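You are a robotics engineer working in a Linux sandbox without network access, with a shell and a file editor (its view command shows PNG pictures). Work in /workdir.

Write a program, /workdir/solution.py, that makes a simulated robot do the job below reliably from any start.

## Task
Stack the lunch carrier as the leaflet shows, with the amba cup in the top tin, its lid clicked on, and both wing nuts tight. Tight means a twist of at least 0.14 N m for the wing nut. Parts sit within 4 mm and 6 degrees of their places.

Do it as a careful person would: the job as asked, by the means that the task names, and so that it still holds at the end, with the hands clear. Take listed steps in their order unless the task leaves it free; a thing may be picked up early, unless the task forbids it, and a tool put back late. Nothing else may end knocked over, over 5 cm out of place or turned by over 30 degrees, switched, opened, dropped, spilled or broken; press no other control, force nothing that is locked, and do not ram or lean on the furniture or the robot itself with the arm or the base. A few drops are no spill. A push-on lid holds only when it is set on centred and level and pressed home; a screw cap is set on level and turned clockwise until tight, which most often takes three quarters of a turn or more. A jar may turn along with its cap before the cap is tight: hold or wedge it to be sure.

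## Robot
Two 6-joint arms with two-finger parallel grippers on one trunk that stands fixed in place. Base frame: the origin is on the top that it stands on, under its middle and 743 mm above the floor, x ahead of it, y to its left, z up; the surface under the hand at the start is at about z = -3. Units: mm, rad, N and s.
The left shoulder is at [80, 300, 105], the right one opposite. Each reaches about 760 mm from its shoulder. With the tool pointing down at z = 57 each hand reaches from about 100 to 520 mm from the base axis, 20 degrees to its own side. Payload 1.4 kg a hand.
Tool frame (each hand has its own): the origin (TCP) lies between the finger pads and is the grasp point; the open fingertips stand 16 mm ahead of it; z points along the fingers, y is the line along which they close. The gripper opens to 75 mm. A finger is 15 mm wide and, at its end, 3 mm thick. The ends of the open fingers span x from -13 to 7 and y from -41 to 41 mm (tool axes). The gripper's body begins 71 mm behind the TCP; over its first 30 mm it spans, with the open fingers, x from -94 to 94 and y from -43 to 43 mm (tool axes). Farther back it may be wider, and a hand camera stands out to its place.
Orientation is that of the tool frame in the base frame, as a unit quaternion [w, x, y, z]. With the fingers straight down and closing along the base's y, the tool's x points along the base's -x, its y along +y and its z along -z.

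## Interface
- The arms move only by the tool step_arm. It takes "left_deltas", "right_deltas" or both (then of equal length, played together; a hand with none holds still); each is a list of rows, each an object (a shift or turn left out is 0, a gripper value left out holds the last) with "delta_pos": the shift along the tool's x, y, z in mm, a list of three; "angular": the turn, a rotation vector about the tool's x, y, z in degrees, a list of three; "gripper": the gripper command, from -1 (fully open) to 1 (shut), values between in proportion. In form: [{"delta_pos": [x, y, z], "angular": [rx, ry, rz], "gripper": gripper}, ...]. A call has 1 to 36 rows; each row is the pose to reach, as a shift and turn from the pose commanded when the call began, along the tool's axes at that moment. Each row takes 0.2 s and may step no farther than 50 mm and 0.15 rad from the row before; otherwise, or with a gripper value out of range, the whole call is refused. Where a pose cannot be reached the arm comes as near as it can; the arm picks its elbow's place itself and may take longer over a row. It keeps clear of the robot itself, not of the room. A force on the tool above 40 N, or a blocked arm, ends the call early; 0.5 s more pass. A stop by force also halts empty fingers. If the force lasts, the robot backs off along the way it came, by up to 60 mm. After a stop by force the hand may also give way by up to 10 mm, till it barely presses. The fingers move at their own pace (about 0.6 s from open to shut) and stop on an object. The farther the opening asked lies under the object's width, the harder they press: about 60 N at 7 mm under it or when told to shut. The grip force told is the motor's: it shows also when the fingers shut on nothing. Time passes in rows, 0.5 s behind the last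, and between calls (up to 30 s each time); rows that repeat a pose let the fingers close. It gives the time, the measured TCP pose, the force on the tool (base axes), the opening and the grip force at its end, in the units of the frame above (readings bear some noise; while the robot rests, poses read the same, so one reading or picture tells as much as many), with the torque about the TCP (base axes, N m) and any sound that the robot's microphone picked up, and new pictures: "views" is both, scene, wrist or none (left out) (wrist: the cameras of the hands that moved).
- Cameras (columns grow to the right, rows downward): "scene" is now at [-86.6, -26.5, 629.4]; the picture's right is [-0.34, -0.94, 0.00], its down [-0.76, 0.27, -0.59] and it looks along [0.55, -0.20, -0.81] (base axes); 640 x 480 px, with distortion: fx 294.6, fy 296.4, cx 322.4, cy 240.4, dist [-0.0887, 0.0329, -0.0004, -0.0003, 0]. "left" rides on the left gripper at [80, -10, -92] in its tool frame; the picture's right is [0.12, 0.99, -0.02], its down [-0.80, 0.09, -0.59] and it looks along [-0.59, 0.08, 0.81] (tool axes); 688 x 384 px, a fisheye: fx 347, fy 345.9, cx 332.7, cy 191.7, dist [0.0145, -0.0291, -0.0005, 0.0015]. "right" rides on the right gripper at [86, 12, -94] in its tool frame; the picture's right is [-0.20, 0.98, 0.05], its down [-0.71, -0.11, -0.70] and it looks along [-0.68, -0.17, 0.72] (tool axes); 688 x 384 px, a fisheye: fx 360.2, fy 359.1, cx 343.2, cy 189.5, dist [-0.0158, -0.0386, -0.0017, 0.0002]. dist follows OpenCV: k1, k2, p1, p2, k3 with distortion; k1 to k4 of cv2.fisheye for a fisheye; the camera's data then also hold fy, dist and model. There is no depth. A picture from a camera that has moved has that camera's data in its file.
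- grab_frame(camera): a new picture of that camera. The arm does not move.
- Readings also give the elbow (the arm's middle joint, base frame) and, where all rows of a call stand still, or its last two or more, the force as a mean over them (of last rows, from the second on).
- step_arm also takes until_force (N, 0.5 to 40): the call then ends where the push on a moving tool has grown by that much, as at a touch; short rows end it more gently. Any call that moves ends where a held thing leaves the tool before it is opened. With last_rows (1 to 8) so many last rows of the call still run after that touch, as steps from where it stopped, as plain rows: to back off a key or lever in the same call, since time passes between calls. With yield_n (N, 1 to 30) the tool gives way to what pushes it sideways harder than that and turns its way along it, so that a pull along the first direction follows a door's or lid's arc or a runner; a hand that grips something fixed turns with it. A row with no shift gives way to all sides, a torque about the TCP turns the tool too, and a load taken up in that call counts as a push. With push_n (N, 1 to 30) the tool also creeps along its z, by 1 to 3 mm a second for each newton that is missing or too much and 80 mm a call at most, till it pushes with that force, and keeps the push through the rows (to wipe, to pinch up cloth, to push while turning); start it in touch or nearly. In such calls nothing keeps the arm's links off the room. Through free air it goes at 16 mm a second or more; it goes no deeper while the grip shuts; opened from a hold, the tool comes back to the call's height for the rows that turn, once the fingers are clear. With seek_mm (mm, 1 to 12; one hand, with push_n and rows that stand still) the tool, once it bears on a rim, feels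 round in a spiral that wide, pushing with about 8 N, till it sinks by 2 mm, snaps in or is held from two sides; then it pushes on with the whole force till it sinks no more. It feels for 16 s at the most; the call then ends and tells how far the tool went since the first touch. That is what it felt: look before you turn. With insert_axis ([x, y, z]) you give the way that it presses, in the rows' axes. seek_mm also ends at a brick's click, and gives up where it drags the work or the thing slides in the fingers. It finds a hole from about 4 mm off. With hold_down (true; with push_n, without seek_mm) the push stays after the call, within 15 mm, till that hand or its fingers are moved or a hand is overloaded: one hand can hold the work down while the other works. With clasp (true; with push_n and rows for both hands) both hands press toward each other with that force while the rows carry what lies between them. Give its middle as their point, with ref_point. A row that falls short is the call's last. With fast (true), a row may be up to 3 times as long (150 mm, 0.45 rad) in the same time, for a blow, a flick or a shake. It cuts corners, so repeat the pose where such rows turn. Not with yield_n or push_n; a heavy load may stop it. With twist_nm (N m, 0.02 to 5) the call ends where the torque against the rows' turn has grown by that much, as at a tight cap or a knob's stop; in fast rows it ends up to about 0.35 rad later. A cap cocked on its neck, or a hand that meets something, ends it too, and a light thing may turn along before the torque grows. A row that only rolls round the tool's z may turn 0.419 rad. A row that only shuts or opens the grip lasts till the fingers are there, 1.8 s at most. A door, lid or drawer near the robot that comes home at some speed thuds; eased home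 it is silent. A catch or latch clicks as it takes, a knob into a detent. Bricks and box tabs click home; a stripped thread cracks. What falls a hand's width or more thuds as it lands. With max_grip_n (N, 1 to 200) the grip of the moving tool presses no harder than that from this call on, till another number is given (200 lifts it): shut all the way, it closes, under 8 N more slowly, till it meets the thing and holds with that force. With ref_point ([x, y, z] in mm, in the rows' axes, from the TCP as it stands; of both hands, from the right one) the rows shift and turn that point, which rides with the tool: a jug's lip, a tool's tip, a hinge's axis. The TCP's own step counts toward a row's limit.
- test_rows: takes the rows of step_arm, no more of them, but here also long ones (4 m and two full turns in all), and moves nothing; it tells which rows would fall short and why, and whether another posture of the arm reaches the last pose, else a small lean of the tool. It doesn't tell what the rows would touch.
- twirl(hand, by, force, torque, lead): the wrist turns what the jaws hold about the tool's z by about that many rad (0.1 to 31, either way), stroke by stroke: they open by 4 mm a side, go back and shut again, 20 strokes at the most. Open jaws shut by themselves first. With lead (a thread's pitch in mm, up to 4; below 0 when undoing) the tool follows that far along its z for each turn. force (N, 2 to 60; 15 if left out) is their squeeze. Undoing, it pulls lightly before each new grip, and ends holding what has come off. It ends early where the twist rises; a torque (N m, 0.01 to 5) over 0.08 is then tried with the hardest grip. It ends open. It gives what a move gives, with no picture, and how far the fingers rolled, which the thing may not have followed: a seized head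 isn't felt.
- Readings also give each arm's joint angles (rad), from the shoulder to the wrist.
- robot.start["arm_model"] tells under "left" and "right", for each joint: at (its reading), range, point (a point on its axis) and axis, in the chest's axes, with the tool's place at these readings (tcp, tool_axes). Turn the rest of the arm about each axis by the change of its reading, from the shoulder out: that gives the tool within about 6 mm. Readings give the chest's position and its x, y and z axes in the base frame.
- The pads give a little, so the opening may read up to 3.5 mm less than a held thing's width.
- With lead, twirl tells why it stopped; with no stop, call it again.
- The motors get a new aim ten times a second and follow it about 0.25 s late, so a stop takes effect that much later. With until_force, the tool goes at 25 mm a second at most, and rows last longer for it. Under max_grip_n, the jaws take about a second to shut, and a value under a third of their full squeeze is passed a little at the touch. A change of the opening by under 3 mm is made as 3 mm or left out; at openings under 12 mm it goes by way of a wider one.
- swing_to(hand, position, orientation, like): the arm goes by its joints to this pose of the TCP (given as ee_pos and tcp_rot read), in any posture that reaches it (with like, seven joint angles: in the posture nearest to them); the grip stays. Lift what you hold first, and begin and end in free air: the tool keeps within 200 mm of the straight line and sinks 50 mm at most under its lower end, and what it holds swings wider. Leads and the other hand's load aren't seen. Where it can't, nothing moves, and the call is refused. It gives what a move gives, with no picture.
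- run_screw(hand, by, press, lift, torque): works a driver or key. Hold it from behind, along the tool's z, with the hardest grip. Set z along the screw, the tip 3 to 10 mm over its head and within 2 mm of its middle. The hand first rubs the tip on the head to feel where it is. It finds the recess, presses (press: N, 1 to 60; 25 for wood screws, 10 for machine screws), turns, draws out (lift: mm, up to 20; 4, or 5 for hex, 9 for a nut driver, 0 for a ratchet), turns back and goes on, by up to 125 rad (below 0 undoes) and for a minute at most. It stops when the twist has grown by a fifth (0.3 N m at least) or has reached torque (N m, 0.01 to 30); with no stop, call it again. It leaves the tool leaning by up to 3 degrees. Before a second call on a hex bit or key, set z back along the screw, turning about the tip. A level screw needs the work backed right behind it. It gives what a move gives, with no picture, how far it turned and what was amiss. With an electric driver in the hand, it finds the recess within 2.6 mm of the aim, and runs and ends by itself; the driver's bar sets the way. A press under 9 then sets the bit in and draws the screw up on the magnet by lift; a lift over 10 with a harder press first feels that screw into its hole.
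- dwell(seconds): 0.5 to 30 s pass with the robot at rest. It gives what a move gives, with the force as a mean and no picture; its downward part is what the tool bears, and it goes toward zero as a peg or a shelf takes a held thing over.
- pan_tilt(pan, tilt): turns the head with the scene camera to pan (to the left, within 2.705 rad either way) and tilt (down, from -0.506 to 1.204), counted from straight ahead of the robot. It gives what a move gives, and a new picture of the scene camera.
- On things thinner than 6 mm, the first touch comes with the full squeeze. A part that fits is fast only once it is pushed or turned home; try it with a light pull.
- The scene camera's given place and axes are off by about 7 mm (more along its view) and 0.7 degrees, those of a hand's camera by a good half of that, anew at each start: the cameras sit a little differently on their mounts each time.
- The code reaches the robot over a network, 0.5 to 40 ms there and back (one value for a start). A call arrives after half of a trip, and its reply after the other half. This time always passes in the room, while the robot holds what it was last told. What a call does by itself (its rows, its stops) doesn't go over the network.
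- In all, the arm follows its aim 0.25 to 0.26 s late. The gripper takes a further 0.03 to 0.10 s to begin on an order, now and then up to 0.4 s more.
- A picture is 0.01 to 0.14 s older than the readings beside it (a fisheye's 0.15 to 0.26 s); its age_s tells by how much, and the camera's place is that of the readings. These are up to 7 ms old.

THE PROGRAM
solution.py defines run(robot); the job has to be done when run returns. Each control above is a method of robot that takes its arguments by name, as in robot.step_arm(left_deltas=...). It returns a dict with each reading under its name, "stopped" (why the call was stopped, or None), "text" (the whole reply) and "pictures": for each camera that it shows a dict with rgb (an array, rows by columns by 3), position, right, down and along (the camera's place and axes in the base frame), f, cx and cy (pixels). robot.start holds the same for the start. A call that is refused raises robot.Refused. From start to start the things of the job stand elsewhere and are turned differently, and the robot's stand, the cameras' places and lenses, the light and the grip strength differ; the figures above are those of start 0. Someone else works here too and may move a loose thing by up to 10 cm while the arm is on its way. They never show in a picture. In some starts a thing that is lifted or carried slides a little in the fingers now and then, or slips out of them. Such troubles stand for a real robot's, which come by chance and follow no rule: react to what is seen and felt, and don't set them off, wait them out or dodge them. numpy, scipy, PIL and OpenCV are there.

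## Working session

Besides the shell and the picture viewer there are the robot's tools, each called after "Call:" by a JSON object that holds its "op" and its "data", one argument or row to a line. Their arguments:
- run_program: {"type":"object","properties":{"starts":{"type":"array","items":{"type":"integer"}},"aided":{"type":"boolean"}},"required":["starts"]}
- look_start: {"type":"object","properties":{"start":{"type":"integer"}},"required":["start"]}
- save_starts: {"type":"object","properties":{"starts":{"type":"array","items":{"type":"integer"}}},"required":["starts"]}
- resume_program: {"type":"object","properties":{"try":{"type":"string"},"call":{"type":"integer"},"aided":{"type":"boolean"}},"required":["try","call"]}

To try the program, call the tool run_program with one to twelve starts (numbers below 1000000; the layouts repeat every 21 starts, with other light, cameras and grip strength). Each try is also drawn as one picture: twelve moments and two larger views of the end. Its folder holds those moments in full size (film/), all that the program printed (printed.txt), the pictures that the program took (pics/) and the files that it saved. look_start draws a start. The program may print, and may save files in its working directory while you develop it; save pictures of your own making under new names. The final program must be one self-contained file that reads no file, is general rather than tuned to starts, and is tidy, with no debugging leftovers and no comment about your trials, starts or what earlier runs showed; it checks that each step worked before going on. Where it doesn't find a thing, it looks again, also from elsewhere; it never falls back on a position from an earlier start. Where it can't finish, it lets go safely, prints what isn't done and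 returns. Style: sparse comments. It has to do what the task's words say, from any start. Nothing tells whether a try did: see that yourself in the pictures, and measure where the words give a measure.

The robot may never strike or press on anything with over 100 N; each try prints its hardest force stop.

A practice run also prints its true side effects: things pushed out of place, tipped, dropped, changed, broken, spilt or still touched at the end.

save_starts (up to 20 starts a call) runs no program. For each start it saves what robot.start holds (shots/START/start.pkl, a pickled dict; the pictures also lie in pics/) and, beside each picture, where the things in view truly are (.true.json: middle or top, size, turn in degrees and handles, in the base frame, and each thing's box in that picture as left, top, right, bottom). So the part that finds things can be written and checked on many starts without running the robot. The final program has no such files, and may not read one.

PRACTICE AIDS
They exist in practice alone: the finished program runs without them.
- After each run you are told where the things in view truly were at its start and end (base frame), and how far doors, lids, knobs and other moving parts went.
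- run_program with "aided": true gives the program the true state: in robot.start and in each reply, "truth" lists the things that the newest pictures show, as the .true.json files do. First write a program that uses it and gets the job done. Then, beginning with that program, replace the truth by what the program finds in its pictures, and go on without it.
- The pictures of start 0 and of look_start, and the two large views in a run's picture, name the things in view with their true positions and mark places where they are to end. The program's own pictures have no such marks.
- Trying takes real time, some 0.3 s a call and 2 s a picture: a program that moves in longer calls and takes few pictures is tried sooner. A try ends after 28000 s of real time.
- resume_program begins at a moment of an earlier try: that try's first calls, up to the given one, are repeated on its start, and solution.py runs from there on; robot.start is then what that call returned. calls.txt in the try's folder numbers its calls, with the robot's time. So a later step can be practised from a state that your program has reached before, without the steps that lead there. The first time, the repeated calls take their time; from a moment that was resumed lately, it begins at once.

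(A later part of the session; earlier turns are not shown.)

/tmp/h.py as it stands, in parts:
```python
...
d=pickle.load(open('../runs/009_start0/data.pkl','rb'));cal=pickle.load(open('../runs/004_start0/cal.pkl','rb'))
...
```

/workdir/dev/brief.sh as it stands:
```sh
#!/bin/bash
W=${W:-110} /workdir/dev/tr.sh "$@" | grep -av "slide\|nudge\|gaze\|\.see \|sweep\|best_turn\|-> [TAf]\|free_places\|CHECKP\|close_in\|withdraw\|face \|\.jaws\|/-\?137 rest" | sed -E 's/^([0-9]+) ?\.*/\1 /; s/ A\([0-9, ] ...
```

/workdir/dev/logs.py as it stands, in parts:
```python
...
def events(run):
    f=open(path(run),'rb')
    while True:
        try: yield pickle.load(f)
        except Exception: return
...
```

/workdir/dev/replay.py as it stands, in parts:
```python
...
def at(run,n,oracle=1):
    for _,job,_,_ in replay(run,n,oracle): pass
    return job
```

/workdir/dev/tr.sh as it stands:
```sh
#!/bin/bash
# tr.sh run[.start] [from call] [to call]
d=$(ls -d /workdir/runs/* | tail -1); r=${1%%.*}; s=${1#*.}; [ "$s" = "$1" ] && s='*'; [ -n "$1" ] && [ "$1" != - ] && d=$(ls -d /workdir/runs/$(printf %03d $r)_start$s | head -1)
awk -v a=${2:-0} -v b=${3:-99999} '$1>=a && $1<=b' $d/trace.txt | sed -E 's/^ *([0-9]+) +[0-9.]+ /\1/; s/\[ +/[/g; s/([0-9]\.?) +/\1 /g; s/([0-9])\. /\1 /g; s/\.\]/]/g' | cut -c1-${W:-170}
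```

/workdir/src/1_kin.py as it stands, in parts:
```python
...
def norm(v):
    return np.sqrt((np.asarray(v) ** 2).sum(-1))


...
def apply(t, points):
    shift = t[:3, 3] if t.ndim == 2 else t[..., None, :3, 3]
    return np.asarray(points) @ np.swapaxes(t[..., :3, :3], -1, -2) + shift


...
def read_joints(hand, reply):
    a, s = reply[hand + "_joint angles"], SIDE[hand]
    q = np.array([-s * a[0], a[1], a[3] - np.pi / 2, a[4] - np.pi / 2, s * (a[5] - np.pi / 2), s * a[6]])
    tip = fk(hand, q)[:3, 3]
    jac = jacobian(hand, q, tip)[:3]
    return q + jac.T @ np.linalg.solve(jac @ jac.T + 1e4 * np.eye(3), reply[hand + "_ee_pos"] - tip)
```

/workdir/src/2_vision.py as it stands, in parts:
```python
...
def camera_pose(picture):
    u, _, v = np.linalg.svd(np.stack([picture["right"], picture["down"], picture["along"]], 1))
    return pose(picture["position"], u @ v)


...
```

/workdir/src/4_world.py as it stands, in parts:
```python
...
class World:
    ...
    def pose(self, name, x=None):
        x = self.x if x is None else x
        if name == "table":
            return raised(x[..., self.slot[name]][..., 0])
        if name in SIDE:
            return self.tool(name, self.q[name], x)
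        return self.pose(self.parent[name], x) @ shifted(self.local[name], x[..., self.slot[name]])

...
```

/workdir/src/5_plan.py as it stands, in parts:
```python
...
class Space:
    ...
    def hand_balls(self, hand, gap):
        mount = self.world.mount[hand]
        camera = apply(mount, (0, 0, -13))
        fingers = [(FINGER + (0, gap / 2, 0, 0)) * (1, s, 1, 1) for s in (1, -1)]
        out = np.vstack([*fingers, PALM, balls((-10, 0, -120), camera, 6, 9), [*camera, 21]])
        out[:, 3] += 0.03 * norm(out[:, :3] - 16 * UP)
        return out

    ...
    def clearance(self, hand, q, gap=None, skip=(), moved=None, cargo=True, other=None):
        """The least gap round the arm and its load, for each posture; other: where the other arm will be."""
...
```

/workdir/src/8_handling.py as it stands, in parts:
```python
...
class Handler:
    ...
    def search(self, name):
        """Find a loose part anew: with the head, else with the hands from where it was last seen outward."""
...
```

View /workdir/m1.png

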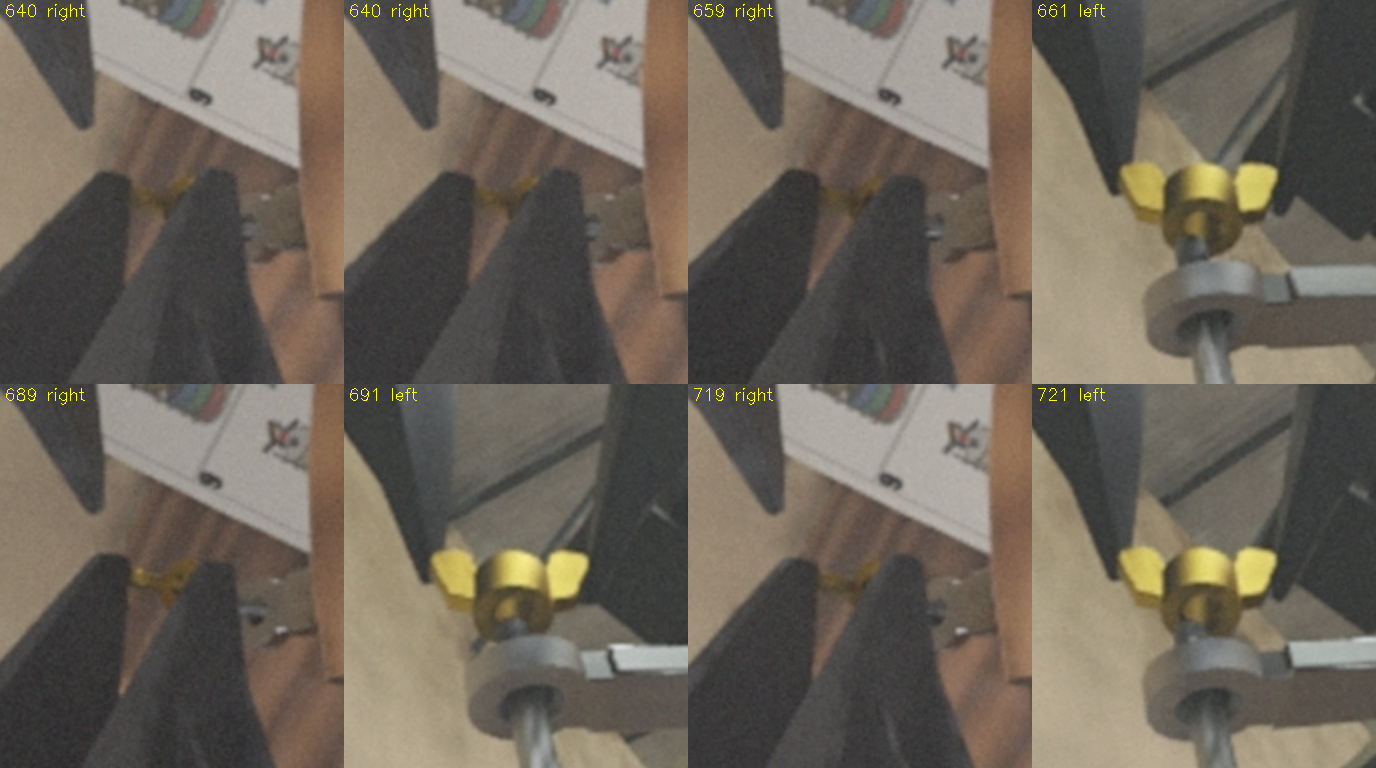

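```bash
cd /workdir/dev; python3 - <<'EOF'
from replay import *
import re
for run in ['27.6','27.2','25.2','24.12','24.1','24.4']:
    n=-1
    for e in events(run):
        if e[0]!='call': continue
        n+=1;r=e[3]
        if n==0: M={h:inv(fk(h,read_joints(h,r)))@camera_pose(r['pictures'][h]) for h in SIDE};sp=Space(types.SimpleNamespace(mount=M))
        if "robot's body" in r['text']:
            h='left' if 'left_deltas' in e[2] else 'right';q=read_joints(h,r);T=fk(h,q);B=sp.hand_balls(h,r[h+'_finger_gap']);P=apply(T,B[:,:3]);d=norm(P[:,None]-TRUNK[:,:3])-TRUNK[:,3]-B[:,3:];i,j=np.unravel_index(d.argmin(),d.shape)
            print(run,n,h,T[:3,3].round(),q,'clear %.0f'%d.min(),B[i].round(),TRUNK[j].round(),'cam',(T@M[h])[:3,3].round(),re.search('short by [^)]*',r['text'])[0])
job=at('27.15',568);w=job.world;print(w.pose('left')[:3,3],w.q['left'],job.space.clearance('left',w.q['left']),w.pose('right')[:3,3])
EOF
W=90 ./brief.sh 27.14 475 487; cat ../train_c.log
```

```text
27.6 327 right [  95. -156.   85.] [ 1.  -0.6  0.8 -0.4  0.1 -0.9] clear 29 [ -5. -40. -60.  15.] [  60. -300.  105.   66.] cam [   7. -164.  178.] short by 8.0 mm and 0.07 rad
27.6 334 right [  90. -187.   77.] [ 1.5 -0.6  0.8 -0.3 -0.4 -1.3] clear 6 [ -3. -38. -47.  12.] [  60. -300.  105.   66.] cam [ -25. -192.  134.] short by 9.0 mm and 0.017 rad
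27.2 1565 left [160. -18.  17.] [-1.5  0.4  0.2 -0.6  0.2 -1.1] clear 8 [ -44.    0. -160.   39.] [  0.   0. 155.  63.] cam [204.  28. 125.] short by 11.0 mm and 0.105 rad
27.2 1579 left [154.  -8.  17.] [-1.5  0.3  0.3 -0.6  0.1 -1.3] clear -2 [-80. -31. -80.  16.] [  0.   0. 105.  50.] cam [216.  33. 118.] short by 11.0 mm and 0.035 rad
27.2 1593 left [154. -40.  21.] [-1.5  0.3  0.3 -0.7  0.2 -1.3] clear -5 [ -44.    0. -160.   39.] [  0.   0. 155.  63.] cam [207.  12. 122.] short by 19.0 mm and 0.07 rad
25.2 42 left [ 58. -54.  45.] [-1.4  0.3  0.3 -0.7 -0.2  1.5] clear -17 [  92.  -18. -102.   26.] [  0.   0. 155.  63.] cam [ -5. -68. 153.] short by 19.0 mm and 0.035 rad
25.2 49 left [ 69. -45.  42.] [-1.2  0.4  0.4 -0.7 -0.6  1.2] clear -20 [  92.  -18. -102.   26.] [  0.   0. 155.  63.] cam [ 50. -41. 167.] short by 4.0 mm and 0.017 rad
25.2 56 left [ 69. -46.  37.] [-1.1  0.4  0.4 -0.8 -0.7  1.2] clear -12 [  92.  -18. -102.   26.] [  0.   0. 155.  63.] cam [ 62. -41. 163.] short by 4.0 mm and 0.017 rad
25.2 63 left [ 71. -39.  39.] [-1.1  0.4  0.4 -0.8 -0.6  1.2] clear -19 [  92.  -18. -102.   26.] [  0.   0. 155.  63.] cam [ 56. -37. 163.] short by 6.0 mm and 0.017 rad
25.2 70 left [ 75. -45.  47.] [-1.1  0.4  0.4 -0.7 -0.6  1.3] clear -2 [  92.  -18. -102.   26.] [  0.   0. 155.  63.] cam [ 64. -51. 172.] short by 11.0 mm and 0.052 rad
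25.2 77 left [ 69. -40.  33.] [-1.1  0.4  0.4 -0.8 -0.7  1.2] clear -20 [  92.  -18. -102.   26.] [  0.   0. 155.  63.] cam [ 58. -34. 158.] short by 3.0 mm and 0.017 rad
[248.5 473.9 230.4] [ 0.7 -0.4  0.2 -0.4  0.1 -0. ] 52.0 [ 250.7 -478.7  233.6]
480  -> 16;483  -> right;484 insert handle right;484 present handle right;484 travel right T[278 136 272]/-91;485 watch right [[212.8 143.7 207.1] [339.3 139.1 207.1]] (0.25,0.7);485 travel left T[147 105 257]/-158 75;485 TROUBLE no free way for the left arm;485 recover;486 put_aside handle right;486 set_down handle right T[411 59 -1]/-161;486 travel right T[414 54 93]/-71;
```

```bash
cd /workdir; tail -5 train_c.log; ps aux | grep -E 'train|janitor' | grep -v grep | head; wc -l src/*; ls dev; ls nets; du -sh /workdir /tmp/data
```

```text
agent     8215  0.0  0.1   5408  4212 ?        S    11:17   0:00 /bin/bash ./janitor.sh
   12 src/0_head.py
  173 src/1_kin.py
  120 src/2_vision.py
   68 src/3_parts.py
  317 src/4_world.py
  214 src/5_plan.py
  152 src/6_rig.py
   46 src/7_grips.py
  221 src/8_handling.py
  321 src/9_job.py
 1644 total
__pycache__
a2.py
a3.py
a4.py
a5.py
a6.py
a7.py
a8.py
armfit.py
armfit2.py
armfit3.py
bias.py
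brief.sh
build.py
cam.py
crop.py
devlib.py
diag.py
e1.py
e2.py
e3.py
e4.py
e5.py
e6.py
e7.py
e8.py
ed.py
edges.py
exp_close.py
exp_collect.py
exp_fric.py
gauge.py
geo.py
go_train.sh
h.py
hand_view.py
janitor.sh
jumps.py
kin.py
label.py
leaf.py
leaf1.png
leaf2.png
logs.py
lv.py
mech.py
mont.py
net.py
picks.py
plot.py
replay.py
sfm.py
site.py.txt
slips.py
snap.py
sol.py
synth.py
t1.log
t2.log
tell.py
tr.sh
train.py
unpack.py
use.sh
v.py
view.py
weights.txt
zoom.py
a.npy
a_raw.npy
b.npy
b_raw.npy
261M	/workdir
13G	/tmp/data
```

```bash
cd /workdir; cat src/0_head* src/1_kin* src/3_parts*
```

```text
"""Stacks the lunch carrier with two soft arms, guided by the head and hand cameras."""
import base64
import lzma
from collections import namedtuple
from contextlib import contextmanager, suppress
from functools import partial

import numpy as np
from scipy.ndimage import maximum_filter
from scipy.spatial import cKDTree
from scipy.spatial.transform import Rotation

# Geometry and kinematics

SIDE = {"left": 1.0, "right": -1.0}
OTHER = {"left": "right", "right": "left"}
DOWN = np.diag([-1.0, 1.0, -1.0])
UP = np.array([0.0, 0.0, 1.0])
SHOULDER_Z, SHOULDER_OUT, UPPER_ARM, WRIST_DROP = 105.1, 20.0, 264.0, 74.0
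FOREARM = np.array([245.0, 0.0, 60.0])
WRIST_IN_TOOL = np.array([-44.0, 0.0, -166.3])
JOINT_LOW = np.array([-2.58, -1.536, -1.536, -3.107, -1.536, -2.059])
JOINT_HIGH = np.array([2.58, 2.059, 1.483, -0.035, 1.536, 2.059])
LINK_MASSES = ((1.4, (0, 0, 130)), (1.0, (120, 0, 55)), (0.47, (20, 0, -55)), (0.4, (0, 0, -35)), (0.7, (-35, 0, -90)))


def norm(v):
    return np.sqrt((np.asarray(v) ** 2).sum(-1))


def wrap(angle, period=2 * np.pi):
    return (angle + period / 2) % period - period / 2


def bearing(v):
    return np.arctan2(v[..., 1], v[..., 0])


def rot(axis, angle):
    angle = np.asarray(angle, float)
    i, j = (axis + 1) % 3, (axis + 2) % 3
    m = np.zeros(angle.shape + (3, 3))
    m[..., axis, axis] = 1
    m[..., i, i] = m[..., j, j] = np.cos(angle)
    m[..., j, i] = np.sin(angle)
    m[..., i, j] = -m[..., j, i]
    return m


def turn(vector):
    return Rotation.from_rotvec(vector.reshape(-1, 3)).as_matrix().reshape(*vector.shape, 3)


def turn_vector(r):
    return Rotation.from_matrix(r).as_rotvec()


def pose(p=(0, 0, 0), r=np.eye(3)):
    p, r = np.asarray(p, float), np.asarray(r, float)
    t = np.zeros(np.broadcast_shapes(p.shape[:-1], r.shape[:-2]) + (4, 4))
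    t[..., :3, :3], t[..., :3, 3], t[..., 3, 3] = r, p, 1
    return t


def raised(height):
    return pose(np.multiply.outer(height, UP))


def spun(angle):
    return pose(r=rot(2, angle))


def inv(t):
    r = np.swapaxes(t[..., :3, :3], -1, -2)
    return pose(-(r @ t[..., :3, 3:])[..., 0], r)


def apply(t, points):
    shift = t[:3, 3] if t.ndim == 2 else t[..., None, :3, 3]
    return np.asarray(points) @ np.swapaxes(t[..., :3, :3], -1, -2) + shift


def shifted(t, step):
    """The pose moved, and turned about its own origin, along the outer axes."""
    return pose(t[..., :3, 3] + step[..., :3], turn(step[..., 3:]) @ t[..., :3, :3])


def step_between(a, b):
    spin = turn_vector(b[..., :3, :3] @ np.swapaxes(a[..., :3, :3], -1, -2))
    return np.concatenate([b[..., :3, 3] - a[..., :3, 3], spin], -1)


def straight(a, b, mm, rad):
    step = step_between(a, b)
    count = int(max(norm(step[:3]) / mm, norm(step[3:]) / rad)) + 1
    return shifted(a, np.outer(np.arange(1, count + 1) / count, step))


def aim(heading, lean, roll=0.0):
    """Tool axes with the fingers leaning from straight down toward the heading."""
    return rot(2, heading) @ rot(1, -np.asarray(lean)) @ DOWN @ rot(2, roll)


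def arm_base(hand):
    return np.array([60.0, 300.0 * SIDE[hand], SHOULDER_Z])


def links(hand, q):
    """Poses of the upper arm, forearm, wrist, hand and tool."""
    r = rot(2, q[..., 0])
    p = arm_base(hand) + SHOULDER_OUT * r[..., 0]
    out = []
    for axis, k, reach in ((1, 1, UP * UPPER_ARM), (1, 2, FOREARM), (1, 3, -UP * WRIST_DROP), (0, 4, UP * 0)):
        r = r @ rot(axis, q[..., k])
        out.append(pose(p, r))
        p = p + r @ reach
    r = r @ rot(2, q[..., 5]) @ DOWN
    return out + [pose(p - r @ WRIST_IN_TOOL, r)]


def fk(hand, q):
    return links(hand, q)[-1]


def ik(hand, tool):
    """Joint angles for tool poses; NaN where they are out of reach."""
    r = tool[..., :3, :3]
    w = tool[..., :3, 3] + r @ WRIST_IN_TOOL - arm_base(hand)
    yaw = bearing(w)
    m = rot(2, -yaw) @ r @ DOWN
    pitch = wrap(np.arctan2(m[..., 0, 2], m[..., 2, 2]) + 0.8) - 0.8
    x = norm(w[..., :2]) - SHOULDER_OUT + WRIST_DROP * np.sin(pitch)
    z = w[..., 2] + WRIST_DROP * np.cos(pitch)
    fore = norm(FOREARM)
    with np.errstate(invalid="ignore"):
        bend = np.arccos((x ** 2 + z ** 2 - UPPER_ARM ** 2 - fore ** 2) / (2 * UPPER_ARM * fore))
    shoulder = np.arctan2(x, z) - np.arctan2(fore * np.sin(bend), UPPER_ARM + fore * np.cos(bend))
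    elbow = bend - np.arctan2(FOREARM[0], FOREARM[2])
    return np.stack([yaw, shoulder, elbow, pitch - shoulder - elbow,
                     -np.arcsin(np.clip(m[..., 1, 2], -1, 1)), bearing(m[..., 1, 1::-1])], -1)


def joint_room(q):
    """Distance to the nearest joint stop or singular posture, in rad."""
    room = np.minimum(q - JOINT_LOW, JOINT_HIGH - q).min(-1)
    fore = q[..., 1] + q[..., 2]
    out = (SHOULDER_OUT + UPPER_ARM * np.sin(q[..., 1]) + FOREARM[0] * np.cos(fore) + FOREARM[2] * np.sin(fore)
           - WRIST_DROP * np.sin(fore + q[..., 3]))
    limits = [room, (q[..., 2] + 1.1) / 2, (out - 90) / 200, 1.4 - np.abs(q[..., 4])]
    return np.nan_to_num(np.min(limits, 0), nan=-1.0)


def joint_lines(hand, frames):
    """Directions of the six joint axes and a point on each."""
    pitch, wrist = frames[0][..., :3, 1], frames[3]
    axes = [np.broadcast_to(UP, pitch.shape), pitch, pitch, pitch, wrist[..., :3, 0], wrist[..., :3, 2]]
    points = [np.broadcast_to(arm_base(hand), pitch.shape)] + [frames[i][..., :3, 3] for i in (0, 1, 2, 3, 3)]
    return np.stack(axes, -2), np.stack(points, -2)


def jacobian(hand, q, point):
    axes, points = joint_lines(hand, links(hand, q))
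    return np.hstack([np.cross(axes, point - points), axes]).T


def gravity(hand, q, load):
    """Joint torques from the arm's own weight, and from a load (mass, place in the tool), in N m."""
    frames = links(hand, q)
    axes, points = joint_lines(hand, frames)

    def torque(link, mass, place):
        centre = frames[link][..., :3, :3] @ np.asarray(place, float) + frames[link][..., :3, 3]
        about = (np.cross(centre[..., None, :] - points, -9.81e-3 * mass * UP) * axes).sum(-1)
        return about * (np.arange(6) <= link + 1)

    return sum(torque(i, *link) for i, link in enumerate(LINK_MASSES)), torque(4, *load)


def read_joints(hand, reply):
    a, s = reply[hand + "_joint angles"], SIDE[hand]
    q = np.array([-s * a[0], a[1], a[3] - np.pi / 2, a[4] - np.pi / 2, s * (a[5] - np.pi / 2), s * a[6]])
    tip = fk(hand, q)[:3, 3]
    jac = jacobian(hand, q, tip)[:3]
    return q + jac.T @ np.linalg.solve(jac @ jac.T + 1e4 * np.eye(3), reply[hand + "_ee_pos"] - tip)

# The parts, in mm at scale 1, with the origin in the middle of the underside

NUTS = ("nut", "second nut")
ROD_X, ROD_TOP, PLATE_TOP = 67.0, 220.7, 6.0
TIN_RADIUS, TIN_HEIGHT, TIN_PITCH, EAR_Z, EAR_HALF = 54.7, 45.6, 42.0, 32.7, 3.2
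GRIP_Z, WING_Z = 43.0, 15.0


def ring(radius, z, count=72):
    return rot(2, np.linspace(0, 2 * np.pi, count))[..., 0] * radius + UP * z


def pair(label, x, y, z):
    return [(label, (x, y, z)), (label, (-x, -y, z))]


def solid(radius, low, high, x=0.0, y=0.0, half=(0.0, 0.0), hollow=False):
    """An upright prism over a rectangle with rounded corners, or only its wall."""
    return x, y, (low + high) / 2, *half, (high - low) / 2, radius, hollow


class Part:
    def __init__(self, marks, lines, solids, mass=0.0, rest=np.eye(4)):
        self.marks, self.lines, self.solids, self.mass, self.rest = marks, lines, np.array(solids, float), mass, rest
        shell = []
        for x, y, z, a, b, c, radius, _ in self.solids:
            outline = ring(1.0, 0, 13 if max(a, b, radius) > 15 else 5)[1:]
            outline = outline * radius + np.sign(outline.round(3)) * (a, b, 0) + (x, y, z)
            shell += [outline + UP * dz for dz in np.linspace(-c, c, int(c / 15) + 2)]
        self.shell = np.concatenate(shell)

    def distance(self, points):
        s = self.solids
        off = np.abs(points[..., None, :] - s[:, :3]) - s[:, 3:6]
        across = np.hypot(np.maximum(off[..., 0], 0), np.maximum(off[..., 1], 0)) - s[:, 6]
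        across = np.where(s[:, 7] > 0, np.abs(across) - 1.5, across)
        outside = np.hypot(np.maximum(across, 0), np.maximum(off[..., 2], 0))
        return (outside + np.minimum(np.maximum(across, off[..., 2]), 0)).min(-1)


def tin(colour, food_top, extra=()):
    ears = [solid(11.5, EAR_Z - EAR_HALF, EAR_Z + EAR_HALF, x) for x in (ROD_X, -ROD_X)]
    return Part([(colour, (0, 0, TIN_HEIGHT)), *pair("ear", ROD_X, 0, EAR_Z), *extra],
                [("rim", ring(TIN_RADIUS, TIN_HEIGHT))],
                [solid(TIN_RADIUS, 0, 46, hollow=True), solid(TIN_RADIUS, 0, food_top), *ears], 0.4)


NUT = Part([("nut", (0, 0, 8)), ("hub", (0, 0, 0)), *pair("wing", 12, 0, WING_Z)], [],
           [solid(6.5, 0, 10), solid(1.7, 5, 18.4, half=(14, 0))], rest=pose((0, 8, 6.5), rot(0, np.pi / 2)))
PARTS = {
    "frame": Part([("frame", (0, 0, PLATE_TOP)), *pair("tip", ROD_X, 0, ROD_TOP), *pair("foot", ROD_X, 0, PLATE_TOP)],
                  [("plate", ring(59.7, PLATE_TOP - 0.3)),
                   *[("rod", np.linspace((x, 0, 9), (x, 0, ROD_TOP - 2), 50)) for x in (ROD_X, -ROD_X)]],
                  [solid(60, 0, PLATE_TOP), solid(11, 0, PLATE_TOP, half=(ROD_X, 0)),
                   solid(2.8, 0, ROD_TOP, ROD_X), solid(2.8, 0, ROD_TOP, -ROD_X)], 0.4),
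    "red": tin("red", 29), "green": tin("green", 29), "blue": tin("blue", 29),
    "cream": tin("cream", 14, [("well", (0, 0, 14))]),
    "cup": Part([("cup", (0, 0, 27))], [("cuprim", ring(20.2, 27, 48))], [solid(21, 0, 27)], 0.04),
    "cap": Part([("cap", (0, 0, 9.4))], [("capedge", ring(24.3, 9.2, 48))], [solid(24.5, 0, 9.4)]),
    "lid": Part([("knob", (0, 0, 30))], [("plate", ring(56, 4.6))],
                [solid(56, 0, 7), solid(36, 0, 13), solid(13, 0, 30)], 0.12),
    "handle": Part([("grip", (0, 0, GRIP_Z)), *pair("eye", ROD_X, 0, 3.2), *pair("gripend", 0, 32, GRIP_Z)], [],
                   [solid(11, 0, 6, half=(ROD_X, 0)), solid(7, 0, 6, half=(0, 41)), solid(3, 0, 46, y=42),
                    solid(3, 0, 46, y=-42), solid(8, 35, 51, half=(0, 26))], 0.1),
    NUTS[0]: NUT, NUTS[1]: NUT,
    "block": Part(pair("block", 44, 0, 16), [], [solid(4, 0, 44, half=(51, 18))]),
}
```

```bash
cd /workdir; cat src/2_vision* src/4_world*
```

```text
# Cameras and the detector

TINS = ("red", "green", "blue", "cream")
POINT_CLASSES = TINS + ("ear", "tip", "foot", "frame", "knob", "eye", "gripend", "grip", "cup", "cap", "well",
                        "nut", "wing", "hub", "finger", "block", "corner")
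CLASSES = POINT_CLASSES + ("rim", "rod", "plate", "cuprim", "capedge", "board")


class Lens:
    def __init__(self, picture):
        self.focal = np.array([picture["f"], picture["fy"]])
        self.centre = np.array([picture["cx"], picture["cy"]])
        self.dist = picture["dist"]
        self.fisheye = picture["model"] == "fisheye"
        self.size = np.array(picture["rgb"].shape[1::-1])

    def pixel(self, p):
        k = self.dist
        if self.fisheye:
            r = norm(p[..., :2]) + 1e-9
            angle = np.arctan2(r, p[..., 2])
            u = np.minimum(angle, 1.3) ** 2
            flat = p[..., :2] * (angle * np.polyval([*k[3::-1], 1], u) / r)[..., None]
        else:
            x, y = np.moveaxis(p[..., :2] / np.maximum(p[..., 2:], 1e-3), -1, 0)
            u = np.minimum(x * x + y * y, 4)
            g = np.polyval([k[4], k[1], k[0], 1], u)
            flat = np.stack([x * g + 2 * k[2] * x * y + k[3] * (u + 2 * x * x),
                             y * g + 2 * k[3] * x * y + k[2] * (u + 2 * y * y)], -1)
        return flat * self.focal + self.centre

    def ray(self, pixel):
        flat = (pixel - self.centre) / self.focal
        for _ in range(12):
            r = norm(flat)[..., None] + 1e-9
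            angle = r if self.fisheye else np.arctan(r)
            ray = np.concatenate([flat * np.sin(angle) / r, np.cos(angle)], -1)
            flat = flat + (pixel - self.pixel(ray)) / self.focal
        return ray

    def shows(self, p, border=0):
        pixel = self.pixel(p)
        return (p[..., 2] > 0.53 * norm(p)) & ((pixel > border) & (pixel < self.size - border)).all(-1)


def camera_pose(picture):
    u, _, v = np.linalg.svd(np.stack([picture["right"], picture["down"], picture["along"]], 1))
    return pose(picture["position"], u @ v)


class Detector:
    """A small U-Net that marks the parts' key points and outlines."""
    DOWNWARD, UPWARD = (1, 2, 2, 2, 1), (1, 1, 2)

    def __init__(self):
        data, self.layers = lzma.decompress(base64.b85decode("".join(WEIGHTS.split()))), []
        while data:
            rows, columns = map(int, np.frombuffer(data, "<u2", 2))
            step, bias = np.frombuffer(data, "<f2", 2 * columns, 4).astype(np.float32).reshape(2, -1)
            codes = np.frombuffer(data, np.int8, rows * columns, 4 + 4 * columns).reshape(rows, columns)
            self.layers.append((codes * step, bias))
            data = data[4 + (4 + rows) * columns:]

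    @staticmethod
    def dense(x, layer):
        return (x.reshape(-1, x.shape[-1]) @ layer[0] + layer[1]).reshape(*x.shape[:-1], -1)

    @staticmethod
    def residual(x, layer):
        h, w, c = x.shape
        flat = np.pad(x, ((1, 2), (1, 1), (0, 0))).reshape(-1, c)
        out = sum(flat[k // 3 * (w + 2) + k % 3:][:h * (w + 2)] @ layer[0][k * c:k * c + c] for k in range(9))
        return np.maximum(x + out.reshape(h, w + 2, c)[:, :w] + layer[1], 0)

    def features(self, rgb):
        x = 2 * np.sqrt(np.pad(rgb, ((0, -rgb.shape[0] % 32), (0, -rgb.shape[1] % 32), (0, 0)))
                        / np.float32(rgb.mean() + 5)) - 2
        x = np.lib.stride_tricks.sliding_window_view(np.pad(x, ((1, 1), (1, 1), (0, 0)), "edge"), (4, 4, 3))
        x = x[::2, ::2].reshape(len(x) // 2 + 1, -1, 48)
        layers, skips = iter(self.layers), []
        for level, depth in enumerate(self.DOWNWARD):
            if level:
                h, w, c = x.shape
                x = x.reshape(h // 2, 2, w // 2, -1).swapaxes(1, 2).reshape(h // 2, w // 2, -1)
            x = np.maximum(self.dense(x, next(layers)), 0)
            for _ in range(depth):
                x = self.residual(x, next(layers))
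            skips.append(x)
        for skip, depth in zip(skips[-2::-1], self.UPWARD):
            x = self.dense(x, next(layers)).reshape(*x.shape[:2], 2, -1).swapaxes(1, 2).reshape(skip.shape)
            x = np.maximum(x + skip, 0)
            for _ in range(depth):
                x = self.residual(x, next(layers))
        return np.maximum(self.dense(x, next(layers)), 0)

    def __call__(self, rgb, upside_down):
        """Rows of class, column, row, score and spread in pixels."""
        features = self.features(rgb[::-1, ::-1] if upside_down else rgb)
        heat = 1 / (1 + np.exp(-np.clip(self.dense(features, self.layers[-2]), -20, 20)))
        row, column, kind = np.nonzero(heat > 0.15)
        if not len(row):
            return np.zeros((0, 5))
        vote = self.dense(features[row, column], self.layers[-1]).reshape(len(row), -1, 3)[np.arange(len(row)), kind]
        pixel = np.c_[column, row] * 4 + 1.5 + 3 * vote[:, :2]
        if upside_down:
            pixel = np.array(rgb.shape[1::-1]) - 1 - pixel
        score, spread = heat[row, column, kind], np.exp(vote[:, 2])
        votes = np.c_[kind, pixel, score, spread]
        on_curve = kind >= len(POINT_CLASSES)
        found = [*votes[on_curve & (score > 0.5) & (norm(vote[:, :2]) < 0.6)]]
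        free = ~on_curve
        peaks = np.nonzero(free & (score > 0.25) & (score == maximum_filter(heat, (3, 3, 1))[row, column, kind]))[0]
        for i in peaks[np.argsort(-score[peaks])]:
            if free[i]:
                near = free & (kind == kind[i]) & (norm(pixel - pixel[i]) < 2.5 + 1.5 * spread[i])
                centre = np.average(pixel[near], 0, (score[near] / spread[near]) ** 2)
                found.append([kind[i], *centre, score[i], spread[i]])
                free &= ~near
        return np.reshape(found, (-1, 5))

# What is where: one Kalman filter over the arms' errors, the cameras' mounts and the parts

def spread(mm, rad):
    return np.r_[np.broadcast_to(mm, 3), np.broadcast_to(rad, 3)]


def on_table(mm, rad):
    return spread((mm, mm, 0.2), (0.003, 0.003, rad))


class World:
    ARM_PRIOR = {
        "offset": ((0, 8, 4, 0, 0, 0), (7, 14, 13, 45, 40, 40)),
        "flex": ((0, 0.6, 0.3, 6, 17, 10), (0.1, 0.8, 1.5, 5, 7, 10)),
        "play": ((2.3, 0.8, 0.6, 1.3, 1.5, 1.7), (1, 0.8, 0.8, 1, 1, 1.2)),
        "drift": (0, (2, 2, 2, 4, 4, 4)),
    }
    PLAY = 0.004

    def __init__(self, start):
        self.detect = Detector()
        self.lens = {name: Lens(picture) for name, picture in start["pictures"].items()}
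        self.q = {hand: read_joints(hand, start) for hand in SIDE}
        self.gap = {hand: start[hand + "_finger_gap"] for hand in SIDE}
        self.slack = {hand: np.zeros(6) for hand in SIDE}
        self.mount = {hand: inv(fk(hand, self.q[hand])) @ camera_pose(start["pictures"][hand]) for hand in SIDE}
        self.head = camera_pose(start["pictures"]["scene"])
        self.parent, self.local, self.board_points = {}, {}, np.zeros((0, 3))
        blocks = {"scale": (0.97, [0.035]), "table": (-4, [5]),
                  "head": (0, spread(6, 0.012)), "shake": (0, spread(1, 0.003))}
        for hand in SIDE:
            blocks[hand, "mount"] = 0, spread((3, 3, 6), 0.007)
            blocks[hand, "base"] = 0, spread(20, (0.012, 0.025, 0.002))
            for name, (mean, sigma) in self.ARM_PRIOR.items():
                blocks[hand, name] = np.multiply(mean, 1e-3), np.multiply(sigma, 1e-3)
        blocks.update({name: (0, np.ones(6)) for name in PARTS})
        ends = np.cumsum([len(sigma) for _, sigma in blocks.values()])
        self.slot = {name: slice(end - len(block[1]), end) for (name, block), end in zip(blocks.items(), ends)}
        self.x = np.concatenate([np.broadcast_to(mean, len(sigma)) for mean, sigma in blocks.values()])
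        self.cov = np.diag(np.concatenate([sigma for _, sigma in blocks.values()]) ** 2)
        for hand in SIDE:
            self.trust_reading(hand)

    def trust_reading(self, hand):
        """Low in front of its shoulder a hand is within millimetres of its reading, whatever the joints' errors."""
        spots = np.array([(300, 300, 30), (500, 300, 30), (400, 100, 30), (400, 500, 30)]) * (1, SIDE[hand], 1)
        tries = np.vstack([self.x, self.x + 1e-5 * np.eye(len(self.x))])
        miss = (self.tool(hand, ik(hand, pose(spots, DOWN)), tries[:, None])[..., :3, 3] - spots).reshape(len(tries), -1)
        jac = (miss[1:] - miss[0]).T / 1e-5
        gain = self.cov @ jac.T @ np.linalg.inv(jac @ self.cov @ jac.T + np.diag(np.square([2.5] * 6 + [15, 30, 3] * 2)))
        self.x, self.cov = self.x - gain @ miss[0], self.cov - gain @ jac @ self.cov

    @property
    def scale(self):
        return self.x[self.slot["scale"]][0]

    @property
    def table(self):
        return self.x[self.slot["table"]][0]

    def held(self, hand):
        return next((name for name, parent in self.parent.items() if parent == hand), None)

    def load(self, hand):
        name = self.held(hand)
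        return (PARTS[name].mass, apply(self.local[name], 20 * UP)) if name else (0.0, UP)

    def joint_error(self, hand, q, x=None):
        x = self.x if x is None else x
        offset, flex, play, drift = (x[..., self.slot[hand, name]] for name in self.ARM_PRIOR)
        return offset + flex * sum(gravity(hand, q, self.load(hand))) + play * self.slack[hand] + drift

    def stand(self, hand, x=None):
        """How the whole arm lies off its supposed place."""
        x = self.x if x is None else x
        return shifted(pose(arm_base(hand)), x[..., self.slot[hand, "base"]]) @ pose(-arm_base(hand))

    def tool(self, hand, q, x=None):
        return self.stand(hand, x) @ fk(hand, q + self.joint_error(hand, q, x))

    def joints(self, hand, tool):
        """The readings at which the tool truly stands at these poses."""
        q = ik(hand, inv(self.stand(hand)) @ tool)
        return q - self.joint_error(hand, q)

    def jacobian(self, hand, point):
        q = self.q[hand]
        return jacobian(hand, q + self.joint_error(hand, q), apply(inv(self.stand(hand)), point))

    def pose(self, name, x=None):
        x = self.x if x is None else x
        if name == "table":
            return raised(x[..., self.slot[name]][..., 0])
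        if name in SIDE:
            return self.tool(name, self.q[name], x)
        return self.pose(self.parent[name], x) @ shifted(self.local[name], x[..., self.slot[name]])

    def relative(self, name, to):
        return inv(self.pose(to)) @ self.pose(name)

    def camera(self, name, x=None):
        x = self.x if x is None else x
        if name == "scene":
            return self.head @ shifted(pose(), x[..., self.slot["head"]] + x[..., self.slot["shake"]])
        return self.pose(name, x) @ self.mount[name] @ shifted(pose(), x[..., self.slot[name, "mount"]])

    def fade(self, block, keep, sigma):
        slot = self.slot[block]
        self.x[slot] *= keep
        self.cov[slot] *= np.reshape(keep, (-1, 1))
        self.cov[:, slot] *= keep
        self.cov[slot, slot] += np.diag(np.square(sigma))

    def put(self, name, parent, local, sigma):
        self.parent[name], self.local[name] = parent, local
        self.fade(name, 0.0, sigma)

    def attach(self, name, parent, sigma):
        self.put(name, parent, self.relative(name, parent), sigma)

    def thread(self, name):
        """Take the nut to sit square on its rod, at about the height and turn believed."""
        nut = self.relative(name, "frame")
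        place = pose((np.sign(nut[0, 3]) * ROD_X * self.scale, 0, nut[2, 3]), rot(2, bearing(nut[:3, 0])))
        self.put(name, "frame", place, spread((0.2, 0.2, 1), (0.01, 0.01, 0.3)))

    def on_cap(self, point):
        return self.parent.get("cap") == "table" and norm(point[:2] - self.pose("cap")[:2, 3]) < 29

    def lay(self, name, place, yaw, mm, rad):
        """Take the part to rest on the table, or a nut on the cap."""
        height = 9 * self.scale if name in NUTS and self.on_cap(place) else 0
        local = pose((*place[:2], height), rot(2, yaw)) @ PARTS[name].rest
        sigma = on_table(mm, rad) + (spread((0, 0, 3), (0.1, 0.1, 0)) if name in NUTS + ("block",) else 0)
        self.put(name, "table", local, sigma)

    def settle(self, name, mm, rad):
        flat = self.pose(name) @ inv(PARTS[name].rest)
        self.lay(name, flat[:3, 3], bearing(flat[:3, 0]), mm, rad)

    @contextmanager
    def supposing(self):
        saved = self.x.copy(), self.cov.copy(), dict(self.parent), dict(self.local)
        yield
        self.x, self.cov, self.parent, self.local = saved

    def doubt(self, name, sigma):
        self.fade(name, 1.0, sigma)

    def forget(self, name):
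        self.parent.pop(name, None)

    def read(self, reply):
        for hand in SIDE:
            q = read_joints(hand, reply)
            step, self.q[hand], self.gap[hand] = q - self.q[hand], q, reply[hand + "_finger_gap"]
            self.slack[hand] = np.clip(self.slack[hand] - step / self.PLAY, -1, 1)
            keep = np.exp(-np.abs(step) / 0.6 - min(norm(step) * 5, 0.06))
            self.fade((hand, "drift"), keep, np.multiply(self.ARM_PRIOR["drift"][1], 1e-3) * np.sqrt(1 - keep ** 2))

    def model(self):
        """Owner, class, place and outline number of everything that a picture may show."""
        rows = []
        for hand in SIDE:
            rows += [(hand, "finger", (1, s * (self.gap[hand] / 2 + 1.3), 15.5), -1) for s in (1, -1)]
        for name in self.parent:
            rows += [(name, label, point, -1) for label, point in PARTS[name].marks]
            for label, line in PARTS[name].lines:
                rows += [(name, label, point, len(rows)) for point in line]
        owner, label, place, outline = zip(*rows)
        return np.array(owner), np.array([CLASSES.index(c) for c in label]), np.array(place), np.array(outline)

    def project(self, camera, owner, place, x):
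        """Pixels, their derivatives by the state, pixels per mm, and which lie ahead of the camera."""
        tries = np.vstack([x, x + 1e-5 * np.eye(len(x))])
        view, points = inv(self.camera(camera, tries)), np.zeros((len(tries), len(place), 3))
        for name in set(owner.tolist()):
            size = 1.0 if name in SIDE else tries[:, self.slot["scale"], None]
            points[:, owner == name] = apply(view @ self.pose(name, tries), place[owner == name] * size)
        lens, at = self.lens[camera], points[0]
        pixel = lens.pixel(at)
        slope = np.stack([lens.pixel(at + d) - pixel for d in 1e-3 * np.eye(3)], -1) / 1e-3
        jac = slope @ (points[1:] - at).transpose(1, 2, 0) / 1e-5
        return pixel, jac, lens.focal[0] / norm(at), lens.shows(at, -60)

    def drop_ray(self, camera, pixel, height):
        eye = self.camera(camera)
        ray = self.lens[camera].ray(pixel) @ eye[:3, :3].T
        return eye[:3, 3] + ray * (self.table + height * self.scale - eye[2, 3]) / np.minimum(ray[..., 2:], -1e-3)

    def match_points(self, camera, found):
        """Pair key points with detections, the surest first; also the state that they suggest."""
        owner, label, place, outline = self.model()
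        marks = np.nonzero(outline < 0)[0]
        pixel, jac, zoom, ahead = self.project(camera, owner[marks], place[marks], self.x)
        i, j = np.nonzero((label[marks, None] == found[:, 0]) & ahead[:, None])
        shift, cov, pairs = np.zeros(len(self.x)), self.cov, []
        while len(i):
            miss = found[j, 1:3] - pixel[i] - jac[i] @ shift
            noise = 2 * point_noise(found[j], zoom[i])[:, None, None] ** 2 * np.eye(2)
            scatter = ((jac.reshape(-1, len(shift)) @ cov).reshape(jac.shape) @ jac.swapaxes(1, 2))[i] + noise
            far = (miss * np.linalg.solve(scatter, miss[..., None])[..., 0]).sum(-1)
            like = found[j, 3] ** 2 * (1 + far / 8) ** -5 / np.sqrt(np.linalg.det(scatter))
            share = like / (np.bincount(i, like)[i] + np.bincount(j, like)[j] - like + 2e-5)
            best = np.argmax(np.where(far < 20, share, 0))
            if far[best] >= 20 or share[best] < 0.55:
                break
            gain = cov @ jac[i[best]].T @ np.linalg.inv(scatter[best])
            shift, cov = shift + gain @ miss[best], cov - gain @ jac[i[best]] @ cov
            pairs.append((marks[i[best]], j[best]))
            rest = (i != i[best]) & (j != j[best])
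            i, j = i[rest], j[rest]
        return np.array(pairs, int).reshape(-1, 2), self.x + shift, cov

    def reconsider(self, camera, found):
        """Allow that an arm, a held part or the frame has jumped, if that explains the picture clearly better."""
        def explained():
            return found[self.match_points(camera, found)[0][:, 1], 3].sum()

        suspects = [(name, spread(8, 0.25)) for name, parent in self.parent.items() if parent in SIDE]
        suspects += [((camera, "drift"), np.full(6, 0.02))] * (camera in SIDE)
        suspects += [("frame", on_table(40, 0.3))] * ("frame" in self.parent.values())
        best = explained() + 1.5, None
        for suspect in suspects:
            if best[0] < found[found[:, 0] < len(POINT_CLASSES), 3].sum():
                with self.supposing():
                    self.doubt(*suspect)
                    best = max(best, (explained(), suspect), key=lambda pair: pair[0])
        if best[1]:
            self.doubt(*best[1])

    def discover(self, camera, found):
        """Put loose parts where the picture shows them, if that explains it clearly better."""
        pairs = self.match_points(camera, found)[0]
        taken = np.full(len(found), "", object)
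        taken[pairs[:, 1]] = self.model()[0][pairs[:, 0]]
        lens, eye = self.lens[camera], self.camera(camera)
        yaws = np.arange(0, 2 * np.pi, 0.07)
        for name in sorted(PARTS, key=self.parent.__contains__):
            if self.parent.get(name, "table") != "table" or name in self.parent.values():
                continue
            labels = np.array([CLASSES.index(c) for c, _ in PARTS[name].marks])
            shape = apply(PARTS[name].rest, [p for _, p in PARTS[name].marks]) * self.scale
            score = found[:, 3] * ((taken == "") | (taken == name))
            best = score[taken == name].sum() + 0.45, None
            for row in np.nonzero((found[:, 0] == labels[0]) & (score > 0.45))[0]:
                spot = self.drop_ray(camera, found[row, 1:3], shape[0, 2] / self.scale)
                far = norm(spot - eye[:3, 3])
                strayed = name in self.parent and norm(spot - self.pose(name)[:3, 3]) > 150
                if strayed or not on_the_bench(spot) or eye[2, 3] - spot[2] < 0.3 * far:
                    continue
                points = spot + apply(spun(yaws), shape - shape[0])
                miss = norm(lens.pixel(apply(inv(eye), points))[:, :, None] - found[:, 1:3])
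                slop = 1.5 + (2 + 0.06 * norm(shape - shape[0])[:, None]) * lens.focal[0] / far
                fit = (np.exp(-(miss / slop) ** 2 / 2) * score * (labels[:, None] == found[:, 0])).max(-1).sum(-1)
                if fit.max() > best[0]:
                    yaw = yaws[fit.argmax()]
                    best = fit.max(), (row, spot - rot(2, yaw) @ shape[0], yaw, fit.max() - score[row] > 0.25)
            if best[1]:
                row, place, yaw, turned = best[1]
                self.lay(name, place, yaw, 15, 0.2 if turned else 0.9)
                taken[row] = name

    def see(self, camera, picture):
        """Fit the state to a picture. Gives how much of each part was recognised."""
        found = self.detect(picture["rgb"], camera in SIDE)
        if camera == "scene":
            self.head = camera_pose(picture)
            self.fade("shake", 0.0, spread(1, 0.003))
        self.reconsider(camera, found)
        self.discover(camera, found)
        pairs, x, cov = self.match_points(camera, found)
        owner, label, place, outline = self.model()
        i, j = pairs.T
        edge = found[(found[:, 0] >= len(POINT_CLASSES)) & (found[:, 0] != CLASSES.index("board"))]
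        edge = edge[::len(edge) // 500 + 1]
        for _ in range(5):
            pixel, jac, zoom, ahead = self.project(camera, owner, place, x)
            sigma = point_noise(found[j], zoom[i])
            miss = found[j, 1:3] - pixel[i]
            trust = 1 / (1 + (norm(miss) / sigma) ** 2 / 6)
            k, e, normal = match_outlines(edge, pixel, label, outline, ahead)
            gap = ((edge[e, 1:3] - pixel[k]) * normal).sum(-1)
            across = (normal[:, None] @ jac[k])[:, 0]
            blur = point_noise(edge[e], zoom[k]) ** 2
            close = np.exp(-gap ** 2 / (12 * blur + 12 * ((across @ cov) * across).sum(-1)))
            count = np.bincount(outline[k], close, len(owner))[outline[k]]
            rows = np.vstack([jac[i].reshape(-1, len(x)), across])
            weight = np.r_[np.repeat(trust / sigma ** 2, 2), close / blur * count / (30 + count ** 2 / 12)]
            cov = np.linalg.solve(np.eye(len(x)) + self.cov @ (rows.T * weight) @ rows, self.cov)
            x = self.x + cov @ (rows.T * weight) @ (np.r_[miss.ravel(), gap] + rows @ (x - self.x))
        self.x, self.cov = x, (cov + cov.T) / 2
        if camera == "scene":
            foot = self.drop_ray(camera, found[found[:, 0] == CLASSES.index("board"), 1:3], 0)
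            self.board_points = np.vstack([self.board_points, foot[on_the_bench(foot)]])
        return {name: (trust * found[j, 3])[owner[i] == name].sum() + min(close[owner[k] == name].sum() / 25, 2)
                for name in PARTS}


def on_the_bench(point):
    return (np.abs(point[..., 0] - 350) < 480) & (np.abs(point[..., 1]) < 860)


def point_noise(found, zoom):
    return np.sqrt(0.1 + found[:, 4] ** 2 + (0.3 * zoom) ** 2)


def match_outlines(edge, pixel, label, outline, ahead):
    """The nearest outline piece of its class for each edge point: piece, point and the piece's normal."""
    pieces = np.nonzero((outline[:-1] >= 0) & (outline[:-1] == outline[1:]) & ahead[:-1] & ahead[1:])[0]
    middle = (pixel[pieces] + pixel[pieces + 1]) / 2
    far, nearest = cKDTree(np.c_[label[pieces] * 1e3, middle]).query(edge[:, :3] * (1e3, 1, 1))
    points = np.nonzero(far < 40)[0]
    pieces = pieces[nearest[points]]
    along = pixel[pieces + 1] - pixel[pieces]
    return pieces, points, along[:, ::-1] * (1, -1) / (norm(along)[:, None] + 1e-9)
```

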